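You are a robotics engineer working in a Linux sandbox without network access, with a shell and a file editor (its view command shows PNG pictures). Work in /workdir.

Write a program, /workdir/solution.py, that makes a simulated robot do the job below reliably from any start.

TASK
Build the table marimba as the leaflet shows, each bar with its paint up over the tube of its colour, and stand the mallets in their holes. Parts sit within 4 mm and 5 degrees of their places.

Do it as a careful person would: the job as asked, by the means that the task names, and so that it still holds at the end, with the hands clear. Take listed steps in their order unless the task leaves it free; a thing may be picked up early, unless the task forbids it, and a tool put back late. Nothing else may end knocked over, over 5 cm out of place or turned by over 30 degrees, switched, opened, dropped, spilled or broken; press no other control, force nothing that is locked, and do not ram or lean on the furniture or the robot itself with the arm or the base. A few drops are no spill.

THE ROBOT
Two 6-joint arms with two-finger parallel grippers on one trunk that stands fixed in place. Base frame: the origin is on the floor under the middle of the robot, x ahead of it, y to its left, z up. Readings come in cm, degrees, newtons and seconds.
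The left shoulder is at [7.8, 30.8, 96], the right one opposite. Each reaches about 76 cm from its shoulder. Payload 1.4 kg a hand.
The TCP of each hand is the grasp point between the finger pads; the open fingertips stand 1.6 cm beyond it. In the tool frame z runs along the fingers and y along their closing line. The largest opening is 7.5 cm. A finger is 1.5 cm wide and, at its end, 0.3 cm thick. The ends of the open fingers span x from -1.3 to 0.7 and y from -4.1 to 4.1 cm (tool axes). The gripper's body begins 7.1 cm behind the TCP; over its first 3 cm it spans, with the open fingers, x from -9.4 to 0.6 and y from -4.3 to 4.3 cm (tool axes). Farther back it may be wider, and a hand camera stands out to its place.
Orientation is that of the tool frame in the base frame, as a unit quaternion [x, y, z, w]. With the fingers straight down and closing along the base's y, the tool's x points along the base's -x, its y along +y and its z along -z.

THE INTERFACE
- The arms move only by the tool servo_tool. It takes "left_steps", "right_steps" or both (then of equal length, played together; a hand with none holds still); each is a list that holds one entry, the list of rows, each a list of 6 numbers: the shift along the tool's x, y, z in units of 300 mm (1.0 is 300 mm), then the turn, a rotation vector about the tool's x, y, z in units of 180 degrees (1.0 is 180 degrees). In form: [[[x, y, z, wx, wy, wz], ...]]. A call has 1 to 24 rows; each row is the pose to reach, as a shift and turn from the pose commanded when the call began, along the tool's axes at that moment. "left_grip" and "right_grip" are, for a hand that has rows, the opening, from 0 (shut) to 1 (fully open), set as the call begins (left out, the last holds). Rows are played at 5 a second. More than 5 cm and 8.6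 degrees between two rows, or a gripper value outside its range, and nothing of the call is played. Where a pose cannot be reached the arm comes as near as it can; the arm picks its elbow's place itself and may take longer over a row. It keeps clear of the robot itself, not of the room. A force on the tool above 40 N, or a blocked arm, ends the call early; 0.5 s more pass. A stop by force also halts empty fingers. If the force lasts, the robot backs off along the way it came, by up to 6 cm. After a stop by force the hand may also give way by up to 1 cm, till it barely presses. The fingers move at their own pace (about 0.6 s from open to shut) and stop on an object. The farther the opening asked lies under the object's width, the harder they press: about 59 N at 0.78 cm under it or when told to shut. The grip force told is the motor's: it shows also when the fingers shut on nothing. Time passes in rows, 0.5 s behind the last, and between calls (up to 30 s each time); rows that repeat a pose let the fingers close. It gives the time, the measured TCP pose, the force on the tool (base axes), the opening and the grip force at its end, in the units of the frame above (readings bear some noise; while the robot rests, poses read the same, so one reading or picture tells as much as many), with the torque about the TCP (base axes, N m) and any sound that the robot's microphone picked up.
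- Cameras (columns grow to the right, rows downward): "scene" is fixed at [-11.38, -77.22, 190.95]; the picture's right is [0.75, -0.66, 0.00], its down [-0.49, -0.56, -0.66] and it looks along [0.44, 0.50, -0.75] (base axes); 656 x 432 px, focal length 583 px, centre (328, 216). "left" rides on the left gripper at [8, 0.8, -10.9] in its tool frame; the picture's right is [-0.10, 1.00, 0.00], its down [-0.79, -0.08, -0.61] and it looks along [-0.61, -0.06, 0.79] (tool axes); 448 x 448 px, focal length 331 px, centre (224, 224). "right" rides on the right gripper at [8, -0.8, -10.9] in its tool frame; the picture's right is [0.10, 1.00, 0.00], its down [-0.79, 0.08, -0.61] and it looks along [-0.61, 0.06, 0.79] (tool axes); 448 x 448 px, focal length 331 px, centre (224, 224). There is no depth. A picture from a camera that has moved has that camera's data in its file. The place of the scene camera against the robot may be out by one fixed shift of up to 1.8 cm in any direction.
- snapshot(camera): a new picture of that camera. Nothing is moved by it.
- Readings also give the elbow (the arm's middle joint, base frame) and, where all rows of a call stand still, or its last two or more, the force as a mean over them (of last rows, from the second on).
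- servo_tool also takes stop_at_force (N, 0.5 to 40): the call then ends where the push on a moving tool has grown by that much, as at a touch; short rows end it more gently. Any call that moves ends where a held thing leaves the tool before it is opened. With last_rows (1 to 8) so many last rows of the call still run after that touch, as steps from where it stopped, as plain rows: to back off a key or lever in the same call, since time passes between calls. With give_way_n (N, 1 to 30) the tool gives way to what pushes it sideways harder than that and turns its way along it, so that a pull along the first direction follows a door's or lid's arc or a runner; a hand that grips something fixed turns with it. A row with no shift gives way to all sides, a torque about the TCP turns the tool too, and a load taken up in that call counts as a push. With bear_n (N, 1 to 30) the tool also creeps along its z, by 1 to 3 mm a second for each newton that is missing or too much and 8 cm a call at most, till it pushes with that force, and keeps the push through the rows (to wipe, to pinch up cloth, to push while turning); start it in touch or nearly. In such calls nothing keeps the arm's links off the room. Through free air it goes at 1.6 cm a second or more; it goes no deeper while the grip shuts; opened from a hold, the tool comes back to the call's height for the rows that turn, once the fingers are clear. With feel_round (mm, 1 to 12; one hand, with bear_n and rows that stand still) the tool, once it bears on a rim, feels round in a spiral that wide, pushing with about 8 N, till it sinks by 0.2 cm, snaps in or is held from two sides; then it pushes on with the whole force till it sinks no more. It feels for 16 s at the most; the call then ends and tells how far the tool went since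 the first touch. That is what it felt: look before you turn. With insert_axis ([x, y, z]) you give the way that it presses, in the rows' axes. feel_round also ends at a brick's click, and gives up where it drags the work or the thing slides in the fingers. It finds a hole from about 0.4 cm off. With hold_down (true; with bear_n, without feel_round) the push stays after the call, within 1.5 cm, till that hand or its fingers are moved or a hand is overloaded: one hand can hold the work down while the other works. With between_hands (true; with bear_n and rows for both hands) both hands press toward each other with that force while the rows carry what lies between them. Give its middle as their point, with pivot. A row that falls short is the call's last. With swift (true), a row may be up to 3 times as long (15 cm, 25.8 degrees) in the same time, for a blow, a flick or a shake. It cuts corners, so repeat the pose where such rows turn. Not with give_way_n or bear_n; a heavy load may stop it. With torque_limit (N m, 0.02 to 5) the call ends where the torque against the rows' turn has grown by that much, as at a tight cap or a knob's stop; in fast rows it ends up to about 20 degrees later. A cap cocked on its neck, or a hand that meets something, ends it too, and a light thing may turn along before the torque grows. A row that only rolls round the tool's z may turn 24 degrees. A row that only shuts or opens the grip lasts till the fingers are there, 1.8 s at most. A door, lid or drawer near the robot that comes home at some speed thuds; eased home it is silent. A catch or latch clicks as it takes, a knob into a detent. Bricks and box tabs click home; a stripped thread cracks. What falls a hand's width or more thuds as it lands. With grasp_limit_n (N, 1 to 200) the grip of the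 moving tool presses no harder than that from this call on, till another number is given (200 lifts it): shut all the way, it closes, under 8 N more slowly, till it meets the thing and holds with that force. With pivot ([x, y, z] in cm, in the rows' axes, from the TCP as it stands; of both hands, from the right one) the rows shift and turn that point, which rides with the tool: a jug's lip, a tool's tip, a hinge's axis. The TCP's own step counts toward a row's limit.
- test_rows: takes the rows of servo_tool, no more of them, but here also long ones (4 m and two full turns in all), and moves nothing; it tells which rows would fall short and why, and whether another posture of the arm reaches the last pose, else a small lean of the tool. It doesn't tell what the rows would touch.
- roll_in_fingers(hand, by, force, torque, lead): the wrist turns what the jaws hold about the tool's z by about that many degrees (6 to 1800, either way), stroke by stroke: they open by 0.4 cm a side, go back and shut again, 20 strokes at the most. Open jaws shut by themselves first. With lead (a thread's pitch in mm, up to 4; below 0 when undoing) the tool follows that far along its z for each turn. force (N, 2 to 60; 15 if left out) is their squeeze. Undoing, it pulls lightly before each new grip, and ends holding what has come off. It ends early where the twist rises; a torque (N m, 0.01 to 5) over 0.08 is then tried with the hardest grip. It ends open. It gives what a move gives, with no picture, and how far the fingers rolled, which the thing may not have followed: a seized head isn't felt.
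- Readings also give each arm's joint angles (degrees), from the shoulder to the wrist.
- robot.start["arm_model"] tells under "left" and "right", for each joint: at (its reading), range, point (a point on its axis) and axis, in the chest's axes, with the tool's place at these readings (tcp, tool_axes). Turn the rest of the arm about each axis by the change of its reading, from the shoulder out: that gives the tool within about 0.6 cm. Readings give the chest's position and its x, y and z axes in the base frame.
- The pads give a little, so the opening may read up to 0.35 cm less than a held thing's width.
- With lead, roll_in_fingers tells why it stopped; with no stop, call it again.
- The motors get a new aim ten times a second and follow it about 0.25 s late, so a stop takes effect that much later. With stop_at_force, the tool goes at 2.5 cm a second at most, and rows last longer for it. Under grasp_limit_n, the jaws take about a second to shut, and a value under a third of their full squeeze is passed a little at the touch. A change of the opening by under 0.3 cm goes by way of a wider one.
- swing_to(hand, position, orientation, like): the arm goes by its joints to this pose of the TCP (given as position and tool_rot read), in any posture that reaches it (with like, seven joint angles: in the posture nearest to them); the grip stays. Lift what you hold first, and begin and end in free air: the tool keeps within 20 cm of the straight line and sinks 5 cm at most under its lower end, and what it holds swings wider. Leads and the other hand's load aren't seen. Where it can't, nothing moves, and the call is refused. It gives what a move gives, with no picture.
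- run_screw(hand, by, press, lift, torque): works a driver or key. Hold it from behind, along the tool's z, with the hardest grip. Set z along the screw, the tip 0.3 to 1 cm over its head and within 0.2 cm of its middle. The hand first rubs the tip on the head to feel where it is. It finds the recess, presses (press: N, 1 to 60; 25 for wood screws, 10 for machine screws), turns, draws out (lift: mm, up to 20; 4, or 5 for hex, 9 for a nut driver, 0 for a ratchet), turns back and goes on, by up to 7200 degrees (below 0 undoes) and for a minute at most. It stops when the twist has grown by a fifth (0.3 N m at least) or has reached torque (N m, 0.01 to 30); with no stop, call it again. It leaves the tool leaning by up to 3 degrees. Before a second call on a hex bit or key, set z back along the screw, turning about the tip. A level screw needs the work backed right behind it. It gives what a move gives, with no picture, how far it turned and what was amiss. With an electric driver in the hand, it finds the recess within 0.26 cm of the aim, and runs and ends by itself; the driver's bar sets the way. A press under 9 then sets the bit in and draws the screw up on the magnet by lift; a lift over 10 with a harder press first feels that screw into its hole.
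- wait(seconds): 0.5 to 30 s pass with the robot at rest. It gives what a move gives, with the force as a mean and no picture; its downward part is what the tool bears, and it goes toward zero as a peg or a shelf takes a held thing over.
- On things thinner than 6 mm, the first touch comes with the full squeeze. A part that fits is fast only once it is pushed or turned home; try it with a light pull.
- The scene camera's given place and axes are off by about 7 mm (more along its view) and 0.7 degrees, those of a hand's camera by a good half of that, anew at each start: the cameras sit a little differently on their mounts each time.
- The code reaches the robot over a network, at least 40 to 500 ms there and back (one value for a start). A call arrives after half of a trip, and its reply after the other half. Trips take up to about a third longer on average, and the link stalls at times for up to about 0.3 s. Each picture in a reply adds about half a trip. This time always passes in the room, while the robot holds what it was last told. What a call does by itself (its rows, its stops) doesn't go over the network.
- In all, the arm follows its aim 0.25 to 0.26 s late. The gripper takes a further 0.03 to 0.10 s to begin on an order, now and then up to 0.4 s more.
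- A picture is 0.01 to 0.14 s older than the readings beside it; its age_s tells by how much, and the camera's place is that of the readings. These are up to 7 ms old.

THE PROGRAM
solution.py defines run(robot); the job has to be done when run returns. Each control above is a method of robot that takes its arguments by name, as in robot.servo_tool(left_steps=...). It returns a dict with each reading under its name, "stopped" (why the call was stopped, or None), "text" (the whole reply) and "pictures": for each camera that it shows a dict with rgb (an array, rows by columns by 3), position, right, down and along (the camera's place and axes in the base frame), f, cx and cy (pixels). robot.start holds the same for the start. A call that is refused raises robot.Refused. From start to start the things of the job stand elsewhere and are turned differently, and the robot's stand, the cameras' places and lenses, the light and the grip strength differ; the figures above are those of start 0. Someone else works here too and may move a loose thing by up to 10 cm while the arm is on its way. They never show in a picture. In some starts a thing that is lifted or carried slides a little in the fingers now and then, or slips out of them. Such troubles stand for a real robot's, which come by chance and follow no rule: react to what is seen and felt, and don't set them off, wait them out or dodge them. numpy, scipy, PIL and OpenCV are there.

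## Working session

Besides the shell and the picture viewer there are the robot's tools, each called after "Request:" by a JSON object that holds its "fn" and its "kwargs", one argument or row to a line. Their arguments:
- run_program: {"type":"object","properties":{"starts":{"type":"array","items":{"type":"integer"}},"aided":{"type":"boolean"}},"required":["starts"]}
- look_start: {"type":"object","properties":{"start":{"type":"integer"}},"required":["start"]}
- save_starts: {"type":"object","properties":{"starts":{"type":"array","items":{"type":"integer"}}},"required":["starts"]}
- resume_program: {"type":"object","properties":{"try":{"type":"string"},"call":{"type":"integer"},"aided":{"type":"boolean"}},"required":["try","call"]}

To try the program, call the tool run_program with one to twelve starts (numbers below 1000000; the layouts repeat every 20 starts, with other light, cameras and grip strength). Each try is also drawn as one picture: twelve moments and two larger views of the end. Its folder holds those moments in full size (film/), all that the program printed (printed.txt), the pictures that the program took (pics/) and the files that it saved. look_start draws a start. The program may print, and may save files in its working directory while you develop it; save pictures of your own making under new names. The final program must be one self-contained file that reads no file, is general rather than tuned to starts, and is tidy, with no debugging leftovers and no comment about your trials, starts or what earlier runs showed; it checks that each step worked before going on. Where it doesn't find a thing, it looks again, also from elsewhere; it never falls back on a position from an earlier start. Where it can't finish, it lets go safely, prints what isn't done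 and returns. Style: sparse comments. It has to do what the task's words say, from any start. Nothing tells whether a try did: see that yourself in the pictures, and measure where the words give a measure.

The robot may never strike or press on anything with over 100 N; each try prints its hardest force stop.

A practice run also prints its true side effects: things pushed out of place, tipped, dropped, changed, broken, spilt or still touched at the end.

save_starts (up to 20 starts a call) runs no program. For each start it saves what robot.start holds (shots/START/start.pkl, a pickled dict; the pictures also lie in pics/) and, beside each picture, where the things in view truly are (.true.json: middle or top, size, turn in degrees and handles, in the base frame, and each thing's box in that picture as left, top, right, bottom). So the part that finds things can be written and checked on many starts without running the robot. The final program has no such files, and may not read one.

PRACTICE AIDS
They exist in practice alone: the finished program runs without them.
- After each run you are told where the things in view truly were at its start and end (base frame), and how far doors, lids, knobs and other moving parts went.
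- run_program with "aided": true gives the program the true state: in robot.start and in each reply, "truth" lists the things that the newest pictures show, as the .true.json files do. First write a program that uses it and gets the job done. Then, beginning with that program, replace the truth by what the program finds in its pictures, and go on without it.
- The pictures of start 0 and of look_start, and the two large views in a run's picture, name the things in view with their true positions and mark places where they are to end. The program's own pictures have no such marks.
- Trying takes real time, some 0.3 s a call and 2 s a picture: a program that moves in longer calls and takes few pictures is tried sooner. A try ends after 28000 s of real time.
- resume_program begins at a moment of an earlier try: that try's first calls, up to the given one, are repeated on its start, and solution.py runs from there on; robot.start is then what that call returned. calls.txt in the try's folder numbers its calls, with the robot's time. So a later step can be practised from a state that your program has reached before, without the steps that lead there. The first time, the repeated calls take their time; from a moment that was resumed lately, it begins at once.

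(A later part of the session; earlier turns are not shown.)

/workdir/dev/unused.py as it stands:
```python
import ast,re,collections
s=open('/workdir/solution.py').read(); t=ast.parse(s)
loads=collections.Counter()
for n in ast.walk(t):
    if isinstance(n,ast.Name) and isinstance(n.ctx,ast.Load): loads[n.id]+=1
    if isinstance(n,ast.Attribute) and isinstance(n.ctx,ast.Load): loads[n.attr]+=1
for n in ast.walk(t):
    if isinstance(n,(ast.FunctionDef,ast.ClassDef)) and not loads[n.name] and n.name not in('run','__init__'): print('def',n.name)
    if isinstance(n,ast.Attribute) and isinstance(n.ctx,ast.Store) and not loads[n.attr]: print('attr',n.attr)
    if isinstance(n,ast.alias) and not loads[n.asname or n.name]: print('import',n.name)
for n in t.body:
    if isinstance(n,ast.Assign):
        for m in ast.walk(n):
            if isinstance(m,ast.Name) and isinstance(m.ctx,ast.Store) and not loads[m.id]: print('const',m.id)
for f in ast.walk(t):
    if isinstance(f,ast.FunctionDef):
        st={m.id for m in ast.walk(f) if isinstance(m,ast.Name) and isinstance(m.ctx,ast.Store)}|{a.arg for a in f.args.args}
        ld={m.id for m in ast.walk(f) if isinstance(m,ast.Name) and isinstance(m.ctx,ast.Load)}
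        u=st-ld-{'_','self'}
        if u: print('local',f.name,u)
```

```bash
cd /workdir/dev; cat src/i_job.py; cat build.py; cat hooks.py
```

```text
# ---------------------------------------------------------------- the job

GOOD = 0.55  # the score of a plan that needs no bettering
PATIENCE = 40
EASY_REACH, NEAR_REACH = 66, 47
DOT = Solids.hull(np.r_[ring(0.1, -0.1, 8), ring(0.1, 0.1, 8)])
MIDDLE = Solids.hull(np.r_[corners(-40, 0, -16, 16, 0), corners(-40, 0, -16, 16, 3)])  # before the frame: where parts change hands
# where a fingertip may work on a bar: how far beyond its far edge, how far from its end, and how well that works
TOUCHES = ((0.9, 2.2, 1), (0.5, 2.2, 0.6), (0.5, 1, 0.4), (0.5, 6, 0.3), (-0.6, 1, 0.05), (-1.5, 1, 0.02))
Stroke = namedtuple('Stroke', 'score arm path passes push')  # the poses of the hand and of the bar, in the bar's frame


def toward(arm, point):
    """The level direction from a point to the arm's shoulder, and the distance."""
    way = (arm.base[:3, 3] - point) * [1, 1, 0]
    return unit(way), norm(way)


class Builder(Hands):
    def steps(self):
        """The leaflet's steps, each a list of seats with the parts that can fill them."""
        tubes, bars = ([(seat_of(t.kind, t.number), [t]) for t in parts] for parts in (self.tubes, self.bars))
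        rails, mallets = ([(seat_of(t.kind, t.number), parts) for t in parts] for parts in (self.rails, self.mallets))
        return tubes[:4], tubes[4:], rails[:1], rails[1:], bars[:4], bars[4:], mallets

    def sits(self, thing, seat):
        if not thing.found or thing.parent is not self.frame:
            return False
        miss = place(thing.T, thing.shape.probes)[:, None] - place(seat.pose, thing.shape.probes)
        miss[..., Z] = np.maximum(miss[..., Z], -miss[..., Z] / 3)  # a part cannot sink in too far
        return norm(miss / [0.6, 0.6, 0.35]).min(0).max() < 1 and lean_of(thing.T) < 4.5

    def open_seats(self, step):
        """The seats of a step that are still empty, each with a part for it."""
        return [(seat, thing) for seat, parts in step if not any(self.sits(t, seat) for t in parts)
                for thing in parts if not any(self.sits(thing, s) for s, _ in sum(self.steps(), []))]

    def draw_in(self):
        """Draws an end of the frame nearer if the far rail's place would be hard to reach."""
        for arm in self.arms:
            excess = toward(arm, place(self.frame.world() @ seat_of('rail', 0).pose, [0, arm.side * END_PIN, 0]))[1] - EASY_REACH
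            if excess < 1.5:
                continue
            hold = shift(-4 - 0.4 * arm.side, BOARD_Y * arm.side, BOARD_TOP - 0.8 + tip_drop(40)) @ reaching(0, 40)
            self.doubted = [self.frame]
            self.take_turn(arm)
            self.travel(arm, shift(z=3.5) @ self.frame.world() @ hold, 4.0)
            for height in (1.5, 0):
                self.watch(arm, self.frame)
                self.glide({arm: shift(z=height) @ self.frame.world() @ hold}, 0.7)
            self.grip({arm: 0})
            pivot = shift(0, -BOARD_Y * arm.side)
            swing = pivot @ turn(Z, arm.side * min(1.2 * excess + 0.5, 6.5) / (2 * BOARD_Y) / RAD) @ inv(pivot)
            self.glide({arm: self.frame.world() @ swing @ hold}, 0.5)
            self.grip({arm: 4.0})
            self.frame.T = self.frame.T @ swing
            self.frame.nudge(1, 2.5)
            self.glide({arm: shift(z=4) @ arm.pose()})
            self.search(self.frame)

    def nearest_arm(self, thing):
        return min(self.arms, key=lambda arm: toward(arm, thing.world()[:3, 3])[1])

    def lanes(self, but):
        """The room that the bars on the table need to be dragged to within easy reach."""
        rooms = []
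        for bar in self.loose_parts():
            way, distance = toward(self.nearest_arm(bar), bar.world()[:3, 3])
            if bar.kind == 'bar' and bar is not but:
                rooms += [bar.shape.fences.moved(shift(*way * d) @ bar.world()) for d in np.arange(min(distance - NEAR_REACH, 15), 0, -4)]
        return Solids.join(rooms)

    def loose_parts(self):
        return [t for t in self.known() if t.parent is self.table and t.kind in ('bar', 'tube')]

    def nearer_parts(self, bar, arm):
        """The loose parts between the bar and the arm, the nearest first."""
        parts = sorted(self.loose_parts(), key=lambda t: toward(arm, t.world()[:3, 3])[1])
        return parts[:parts.index(bar)]

    def swings(self, bar, arm):
        """Ways to turn the bar about one end that make it easier to take or, while it cannot be taken, bring it nearer.

        Each is given as the poses that the bar passes, the side that leads, and its worth.
        """
        fixtures, pivot = self.obstacles(self.loose_parts()), shift(x=-0.35 * BAR_LENGTH[bar.number])
        now = max(self.options(bar, bar.world(), self.obstacles([bar])).ease.max(), 0)
        for T, side in itertools.product(bar.world() @ likenesses(bar), (1, -1)):
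            for angle in (12, 20, 35, 50, 65, 80):
                poses = T @ pivot @ turn(Z, side * np.linspace(0, angle, 2 + angle // 10)) @ inv(pivot)
                if fixtures.distance(place(poses[1:], bar.shape.edges[::4, 0]), 0).min() < 0.8:
                    break
                eases = np.sort(self.options(bar, poses[-1], fixtures).ease.max(0))
                nearer = angle > 12 and toward(arm, poses[-1, :3, 3])[1] < toward(arm, T[:3, 3])[1] - 0.5
                if eases[-1] > now + 0.05 or nearer and not now:
                    yield poses, side, (0.3 + max(eases[-12], 0) - angle / 400) * (1 if nearer else 0.1)

    def stroke(self, bar):
        """The best swing of the bar that shut fingertips can give it: behind its far edge, or else pressed on its top."""
        arm, best = self.nearest_arm(bar), Stroke(0, None, None, None, None)
        obstacles, way = self.obstacles([bar, *self.nearer_parts(bar, arm)]), toward(arm, bar.world()[:3, 3])[0]
        heading, tilt, roll = grid([-20, 0, 20], np.arange(25, 66, 4), np.arange(-90, 91, 30))
        hands = reaching(np.arctan2(-way[Y], -way[X]) / RAD + heading, tilt) @ turn(Z, roll)
        tips = place(hands, np.r_[FINGER[2:5], FINGER[2:5] * [1, -1, 1]])
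        hands = shift(*-tips[np.arange(len(tips)), tips[..., Z].argmin(1)].T) @ hands
        centres, radii = arm.balls(hands, 0)
        costs = abs(roll) / 600 + abs(tilt - 30) / 150 + 0.25 * ((centres[..., Z] - radii)[:, radii > 0].min(1) < BAR_TOP)
        for poses, side, worth in self.swings(bar, arm):
            for beyond, inset, share in TOUCHES[:None if len(poses) < 5 else 3]:
                tip = [BAR_LENGTH[bar.number] / 2 - inset, -side * (BAR_WIDTH / 2 + beyond), 0.5 if beyond > 0 else BAR_TOP]
                points = place(poses, [tip])
                paths = shift(*np.moveaxis(points, -1, 0)) @ hands
                ease = self.ease(arm, paths[[0, len(paths) // 2, -1]], obstacles, 0, ground=1.5).min(0)
                scores = share * worth * np.minimum(ease, 0.3) * (1 - costs)
                if scores.max() > best.score:
                    push = (0, 0, -1.3) if beyond > 0 else 2.4 * unit(points[-1, 0] - points[0, 0]) - [0, 0, 4]
                    best = Stroke(scores.max(), arm, inv(bar.world()) @ paths[:, scores.argmax()], inv(bar.world()) @ poses, push)
        return best

    def room_for(self, bar, stroke):
        """The room near the table that the bar and the hand's body pass in a stroke."""
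        centres, radii = stroke.arm.balls(bar.world() @ stroke.path, 0)
        i, k = np.nonzero((radii > 0) & (centres[..., Z] - radii < self.table.T[Z, 3] + BAR_TOP + 0.3))
        return Solids.join([bar.shape.fences.moved(T) for T in bar.world() @ stroke.passes[1:]]
                           + [DOT.moved(shift(*centre), radius - 0.7) for centre, radius in zip(centres[i, k], radii[k])])

    def drag(self, bar, stroke):
        arm, self.doubted = stroke.arm, [bar]
        self.take_turn(arm)
        self.travel(arm, self.hover(arm, bar.world() @ stroke.path[0], 3.5), 0)
        bar.nudge(0.3, 1)
        for height in (1.4, 0):
            self.watch(arm, bar)
            self.glide({arm: shift(z=height) @ bar.world() @ stroke.path[0]}, 0.6)
        before = bar.world()
        path, push = before @ stroke.path, np.subtract(stroke.push, [0, 0, 0.7 * self.missed_strokes])
        self.glide({arm: path[0]}, push=push * [0, 0, 1])
        for T in path[1:]:
            self.glide({arm: T}, 1, push)
        self.glide({arm: [path[-1], self.hover(arm, path[-1], 4)]})
        bar.T, bar.found = bar.T @ stroke.passes[-1], False
        self.search(bar)
        self.missed_strokes = min(self.missed_strokes + 1, 2) if gap_between(before, bar.world())[0] < 0.6 else 0

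    def weigh(self, thing, seat):
        obstacles = self.obstacles([thing])
        return (self.options(thing, thing.world(), obstacles),
                self.options(thing, self.frame.world() @ seat.pose, obstacles, 0.3, seat.release))

    def plans(self, thing, seat):
        if thing.kind == 'rail':
            return self.pin_plan(thing, self.frame.world() @ seat.pose)
        return [self.link(thing, *self.weigh(thing, seat))]

    def work_closer(self, bar, keep_free):
        """Swings the bar, or first clears a part out of its way; False if neither can be done."""
        stroke = self.stroke(bar)
        if stroke.arm and not self.clear(self.room_for(bar, stroke), self.nearer_parts(bar, stroke.arm), keep_free):
            self.drag(bar, stroke)
        return bool(stroke.arm)

    def clear(self, room, parts, keep_free=()):
        """Moves the first of the parts that is in the room and can be moved; False if there is none."""
        return any(room.distance(place(part.world(), part.shape.edges[::2, 0])[None], 0)[0] < 0.8
                   and self.shift_toward(part, seat_of(part.kind, part.number), 0, [room, *keep_free]) for part in parts)

    def shift_toward(self, thing, seat, least, keep_free=()):
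        """One step on the table that makes the thing easier to mount than a score; False if there is none."""
        here, there = self.weigh(thing, seat)
        if least > there.ease.max():
            return False
        plan, taken, middle = Plan(-1), Solids.join([self.lanes(thing), *keep_free]), MIDDLE.moved(self.frame.world())
        if keep_free:
            plan = self.stopover(thing, here, there, Solids.join([taken, middle]), 0.5)
        if plan.score < 0.1:
            plan = self.stopover(thing, here, there, taken)
        if plan.score <= 0 and thing.fallen:
            plan = self.stopover(thing, here, there, Solids(), 0.3)
        stuck = max(plan.score, least) <= 0
        if stuck and not keep_free and here.ease.max() > 0 and self.clear(middle, [t for t in self.loose_parts() if t is not thing]):
            return True
        awkward = stuck or plan.score < 0.3 and here.ease.max() < 0.6
        if awkward and thing.kind == 'bar' and thing.parent is self.table and not thing.fallen and self.work_closer(thing, keep_free):
            return True
        if plan.score > least:
            self.set_down(thing, plan)
        return plan.score > least

    def advance(self, jobs):
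        """Does the easiest thing that brings a part nearer to its seat. Fallen parts come first, as they may lie on others."""
        self.doubted, due = [], [thing for _, thing in jobs]
        for thing in [self.frame] + due:
            if not thing.found:
                return self.search(thing)
            if thing.parent is self.frame and not thing.fallen:
                thing.fallen = True
                return self.confirm(thing)
        if not any(rail.parent is self.frame for rail in self.rails):
            self.draw_in()
        for thing in self.loose_parts():
            if thing.fallen and thing not in due and self.shift_toward(thing, seat_of(thing.kind, thing.number), 0):
                return
        choices = [(self.plans(thing, seat), seat, thing) for seat, thing in jobs]
        choices = [(min(p.score for p in plans), plans, seat, thing) for plans, seat, thing in choices]
        for score, plans, seat, thing in sorted(choices, key=lambda c: c[3].world()[X, 3] / 200 - max(c[0], 0) - 2 * c[3].fallen):
            if score < GOOD and thing.kind != 'rail' and self.shift_toward(thing, seat, max(score + 0.15, 0)):
                return
            if score > 0:
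                return self.fit_in(thing, plans, seat)
        self.doubted = due[:1]
        raise Trouble(f'no way to mount the {due[0].name}')

    def under(self, arm):
        """The pose on the table at which the arm's load would rest if lowered straight down."""
        T = inv(self.table.world()) @ arm.held.world()
        x, y, z = place(T, np.r_[arm.held.shape.spots, arm.held.shape.skin]).T
        return shift(z=(self.relief([arm.held, *self.rail_ends])(x, y) - z).max()) @ T

    def recover(self):
        """Gets the hands empty and clear, and looks again for what is in doubt."""
        thing = self.load
        for arm in self.arms:
            if arm.held and arm.opening < 0.12:
                thing.parent, thing.T, thing.fallen = self.table, self.under(arm), True
                arm.held.found, arm.held = False, None
        holding = [arm for arm in self.arms if arm.held]
        for arm in self.arms:
            if not arm.held and arm.pose()[Z, 3] < 98:
                self.grip({arm: arm.opening + 1})
                self.glide({arm: self.raised(arm, arm.pose(), arm.pose()[Z, 3] + 3)})
        if holding:
            self.lift(thing, holding, holding[0].held.world())
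            self.carry(holding, self.origin[0].world() @ self.origin[1])
            self.lay(thing, holding, *self.origin)
        while self.doubted:
            self.search(self.doubted[-1])
            self.doubted.pop()

    def look_over(self):
        """Looks at the marimba from both ends. A part that is not seen in its place is looked for."""
        parts, self.doubted = self.bars + self.mallets, []
        for side in (-1, 1):
            seen = self.peek(place(self.frame.world(), [0, 12 * side, 18]), 36, [])
            parts = [thing for thing in parts if thing not in seen or thing.match < 0.5]
        for thing in parts:
            say('UNSEEN', thing.name, thing.match)
            thing.fallen = True
            self.search(thing)

    def jobs(self):
        return next(filter(None, map(self.open_seats, self.steps())), [])

    def undone(self):
        return list(dict.fromkeys(thing for step in self.steps() for _, thing in self.open_seats(step)))

    def work(self):
        """Goes through the leaflet. After a trouble it tries again, for as long as the job gets on."""
        patience, fewest, trouble = PATIENCE, len(self.undone()), None
        while patience > 0:
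            try:
                if trouble:
                    self.recover()
                    trouble = None
                if not self.jobs():
                    self.look_over()
                if not self.jobs():
                    return
                self.advance(self.jobs())
            except Trouble as new:
                trouble, self.setbacks = new, self.setbacks + 1
            patience -= 20 if isinstance(trouble, Lost) else 4 if trouble else 1
            if len(self.undone()) < fewest:
                patience, fewest, self.setbacks = PATIENCE, len(self.undone()), 0
        raise trouble or Trouble('the job does not get on')

    def build(self):
        self.survey()
        if not self.frame.found:
            self.search(self.frame)
        self.region = ConvexHull(np.concatenate([place(t.world(), t.shape.skin)[:, :2] for t in self.known()])).equations
        listing(self)
        self.work()

    def finish(self):
        """Puts down what is still held, and takes the hands clear."""
        holding = [arm for arm in self.arms if arm.held]
        if holding:
            with suppress(Trouble):
                self.lay(self.load, holding, self.table, self.under(holding[0]))
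        for arm in self.arms:
            with suppress(Trouble):
                self.park(arm)


def run(robot):
    builder = Builder(robot)
    try:
        builder.build()
    except Exception as trouble:  # whatever ends the work, the hands must let go
        print('Stopped:', trouble)
    builder.finish()
    left = [thing.name for thing in builder.undone()]
    print('Not in place: ' + ', '.join(left) if left else 'The marimba is built.')
import glob,sys,re
def source(): return ''.join(open(f).read() for f in sorted(glob.glob('/workdir/dev/src/[a-z]_*.py')))
open('/workdir/dev/m.py','w').write(source())
if len(sys.argv)>1:
    s=source()
    if sys.argv[1]!='final': s+='\n\n'+open('/workdir/dev/hooks.py').read()+'\n\n'+''.join(open('/workdir/dev/'+f).read() for f in sys.argv[1:] if f!='dev')
    else: s=re.sub(r'(?m)^ *(say|listing)\(.*\n','',s)
    open('/workdir/solution.py','w').write(s)
# ================= development hooks (not part of the final program)
import pickle as _pk, time as _tm, os as _os, traceback as _tb
np.set_printoptions(suppress=True, precision=2, linewidth=220)
DEV = dict(calls=0, pics=0, t=0, f=None)
def say(*a):
    if DEV['f'] is None: DEV['f'] = open('log.txt', 'a', buffering=1)
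    print(f"[{DEV['calls']} t={DEV['t']:.0f}]", *a, file=DEV['f'])
def get_state(w):
    ix = {id(n): k for k, n in enumerate(w.belief.nodes)}
    def enc(v): return ('node', ix[id(v)]) if id(v) in ix else ('val', v)
    def st(o): return {k: enc(v) for k, v in o.__dict__.items() if k not in ('belief', 'shape', 'slot')}
    return _pk.dumps(dict(P=w.belief.P, nodes=[st(n) for n in w.belief.nodes], arms=[st(a) for a in w.arms], extra={k: getattr(w, k) for k in ('tints', 'region') if hasattr(w, k)}))
def set_state(w, s):
    s = _pk.loads(s); n = len(s['P']); w.belief.P[:] = 0; w.belief.P[:n, :n] = s['P']
    for o, d in list(zip(w.belief.nodes, s['nodes'])) + list(zip(w.arms, s['arms'])):
        for k, (kind, v) in d.items(): setattr(o, k, w.belief.nodes[v] if kind == 'node' else v)
    w.__dict__.update(s['extra'])
class Spy:
    def __init__(s, robot): s.r = robot; s.start = robot.start; s.Refused = robot.Refused; s.last = None
    def __getattr__(s, name):
        def call(**kw):
            r = getattr(s.r, name)(**kw); DEV['calls'] += 1; DEV['t'] = r.get('t', DEV['t']); s.last = r
            if name == 'snapshot': DEV['pic'] = r['pictures'][kw['camera']]; DEV['truth'] = r.get('truth')
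            else:
                DEV['reply'] = r
                for l in r['text'].split('\n'):
                    if l and not (l.startswith(('t:', 'left_', 'right_', 'chest')) or 'joints allow' in l): say('   >>', l)
            return r
        return call
_read = Arm.read
def _r(a, reply): _read(a, reply); a.force = np.array(reply[a.name + '_force'])
Arm.read = _r
_digest, _measure, _seek, _fit, _follow = World.digest, World.measure, World.seek, View.fit, Rig.follow
def _f(s, shape, T, doubt, others, seeded=False):
    f = _fit(s, shape, T, doubt, others, seeded); s.__dict__.setdefault('fits', []).append((shape, T, f, seeded)); return f
View.fit = _f
def fits_text(w, view, seen):
    names = {id(t.shape): ('+' if t in seen else '-') + t.name for t in w.things + w.rail_ends}
    return ' | '.join(f"{'?' * sd}{names.get(id(s), 'fing')} {f.length:.0f} e{f.edges:.2f} c{f.colour:.1f}/{f.paint:.1f}/{f.spots} s{f.surprise:.0f}" for s, T, f, sd in view.__dict__.get('fits', []) if f and (not sd or f.edges > .5))
def _d(w, arm, view, wanted):
    if DEV.get('offline'): return _digest(w, arm, view, wanted)
    _os.makedirs('st', exist_ok=True); n = DEV['pics']; DEV['pics'] += 1; before = get_state(w); t0 = _tm.process_time(); p0 = arm.pose()
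    seen = _digest(w, arm, view, wanted)
    pic = dict(DEV.get('pic') or w.robot.start['pictures'][arm.name]); pic['rgb'] = cv2.imencode('.png', pic['rgb'])[1]
    _pk.dump(dict(before=before, after=get_state(w), arm=arm.name, pic=pic, wanted=[w.things.index(t) for t in wanted], seen=[(w.things + w.rail_ends).index(t) for t in seen], truth=DEV.get('truth'), calls=DEV['calls']), open(f'st/{n}.pkl', 'wb'))
    say(f'PIC {n} {arm.name} at', arm.pose()[:3, 3], 'corr', log(inv(p0) @ arm.pose()), f'{_tm.process_time() - t0:.1f}s', fits_text(w, view, seen))
    return seen
World.digest = _d
def _fo(w, paths, grips=None, **o):
    q0 = {a: a.joints.true() for a in paths}
    ok = False
    try: _follow(w, paths, grips, **o); ok = True
    finally: _mv(w, paths, q0, ok)
def _mv(w, paths, q0, ok):
    for a, p in paths.items():
        g = a.at(p[-1]); last = p[-1] - (p[-2] if len(p) > 1 else q0[a])
        say(f'mv {a.name} n={len(p)} to', g[:3, 3], 'err', a.pose()[:3, 3] - g[:3, 3], 'dq', a.joints.true() - p[-1], 'last', last, 'F', a.force, 'w', a.opening, '' if ok else 'SHORT')
Rig.follow = _fo
_play = Rig.play
def _pp(w, moves, grips=None):
    rec = {a.name: dict(q0=a.joints.q.copy(), c0=inverse(a.base, a.command)[0], c=inverse(a.base, m)[0], held=a.held and a.held.name, call=DEV['calls']) for a, m in moves.items()}
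    ok = _play(w, moves, grips)
    for a in moves: rec[a.name].update(q1=a.joints.q.copy(), ok=ok, F=a.force, grip=bool(grips))
    if not DEV.get('offline'): _pk.dump(rec, open('moves.pkl', 'ab'))
    return ok
Rig.play = _pp
def checkpoint(w, tag):
    _os.makedirs('ck', exist_ok=True); _pk.dump(get_state(w), open(f"ck/{DEV['calls']}.pkl", 'wb')); say('CHECKPOINT', DEV['calls'], tag)
def resume(w, folder):
    """restores the checkpoint whose arm readings match robot.start"""
    import glob
    best = None
    for f in glob.glob(folder + '/ck/*.pkl'):
        s = _pk.load(open(f, 'rb')); set_state(w, s)
        d = sum(abs(a.joints.q - inverse(a.base, tool_pose(w.robot.start, a.name))[0]).sum() for a in w.arms)
        if best is None or d < best[0]: best = (d, f, s)
    set_state(w, best[2]); DEV['calls'] = int(_os.path.basename(best[1])[:-4]); say('RESUMED', best[:2])
    for a in w.arms: a.read(w.robot.start)
def listing(w):
    for t in w.things:
        T = t.world(); say('   ', t.name, t.found, T[:3, 3], 'yaw %.1f' % yaw_of(T))
    for a in w.arms: say('   ', a.name, 'off', a.joints.offset, 'cam', log(inv(a.mount) @ a.camera.T), 'sd', np.sqrt(np.diag(a.hand.belief.P)[a.joints.slot]))
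    say('    table', w.table.T[2, 3])
def traced(cls, name, show=lambda *a, **k: ''):
    f = getattr(cls, name)
    def g(w, *a, **k):
        say(name.upper(), show(*a, **k))
        try: return f(w, *a, **k)
        except Trouble as e:
            if not hasattr(e, 'told'): e.told = 1; say('TROUBLE', e, [f'{x.name}:{x.lineno}' for x in _tb.extract_tb(e.__traceback__) if x.name != 'g'])
            raise
    setattr(cls, name, g)
def _pl(p): return f'{p.arm.name} score {p.score:.2f} tilt {180 - lean_of(p.hold):.0f} hold {p.hold[:3, 3]} goal {p.goal[:3, 3]} yaw {yaw_of(p.goal):.0f}'
traced(Builder, 'fit_in', lambda t, ps, seat: f'{t.name} at {t.world()[:3, 3]} ' + ' & '.join(map(_pl, ps)))
traced(Builder, 'set_down', lambda t, p: f'{t.name} at {t.world()[:3, 3]} yaw {yaw_of(t.world()):.0f} ' + _pl(p))
traced(Builder, 'drag', lambda t, s: f'{t.name} at {t.world()[:3, 3]} yaw {yaw_of(t.world()):.0f} score {s.score:.2f} n {len(s.path)} push {s.push[2]} tilt {180 - lean_of(s.path[0]):.0f} q {s.arm.solve(t.world() @ s.path[0])[0].round()} -> {(t.world() @ s.passes[-1])[:2, 3]} {yaw_of(t.world() @ s.passes[-1]):.0f}')
traced(Builder, 'search', lambda t: t.name)
traced(Builder, 'look_over'); traced(Builder, 'recover')
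_adv = Builder.advance
def _a(w, *a):
    checkpoint(w, 'advance')
    try: return _adv(w, *a)
    except Trouble as e:
        if not hasattr(e, 'told'): say('TROUBLE', e)
        raise
Builder.advance = _a
_build = Builder.build
def _b(w):
    try: _build(w)
    except Exception: say(_tb.format_exc()); raise
Builder.build = _b
_run = run
def run(robot):
    try: _run(Spy(robot))
    except Exception: say(_tb.format_exc()); print(_tb.format_exc()[-300:])
```

```bash
cd /workdir/dev; python build.py; (timeout 560 python fake.py -a 17 > /tmp/fa17.txt 2>&1 &) ; timeout 560 python fake.py -a 14 > /tmp/fa14.txt 2>&1; sleep 20; tail -5 /tmp/fa17.txt /tmp/fa14.txt
```

```text
tail: option used in invalid context -- 5
```

```bash
cd /workdir/dev; tail -n 5 /tmp/fa17.txt; tail -n 5 /tmp/fa14.txt; pgrep -a python; python build.py final; python unused.py; wc /workdir/solution.py; grep -n "say\b\|listing\|\.force" /workdir/solution.py; python -c "
import importlib.util as u
s=u.spec_from_file_location('s','/workdir/solution.py');m=u.module_from_spec(s);s.loader.exec_module(m);print('ok')"
```

```text
17 192s ok +red.1 +ora.0 +gre.0 +yel.6 +tea.8 +blu.6 +rai.0 +rai.1 +yel.8 >pur.4 ~red +red.0 >whi.7 ~blu >blu.6 ~ora >ora.3 +ora.4 ~gre +gre.3 +whi.9 +blu.8 >tea.3 +tea.3 >pur.3 +pur.4 +mal.8 +mal.4
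14 207s ok +red.0 +gre.9 +ora.8 +yel.6 +tea.9 +blu.6 +rai.0 +rai.1 +yel.8 >pur.4 ~red +red.9 >whi.9 ~blu >blu.7 ~ora >ora.3 +ora.4 ~gre +gre.3 +whi.0 +blu.8 >tea.3 +tea.3 >pur.4 +pur.4 +mal.8 >mal.4 +mal.5
  1943  12782 102744 /workdir/solution.py
ok
```

```bash
cd /workdir/dev; mkdir -p bak/src_033; cp src/*.py bak/src_033/; python build.py dev
```

```text
(no output)
```

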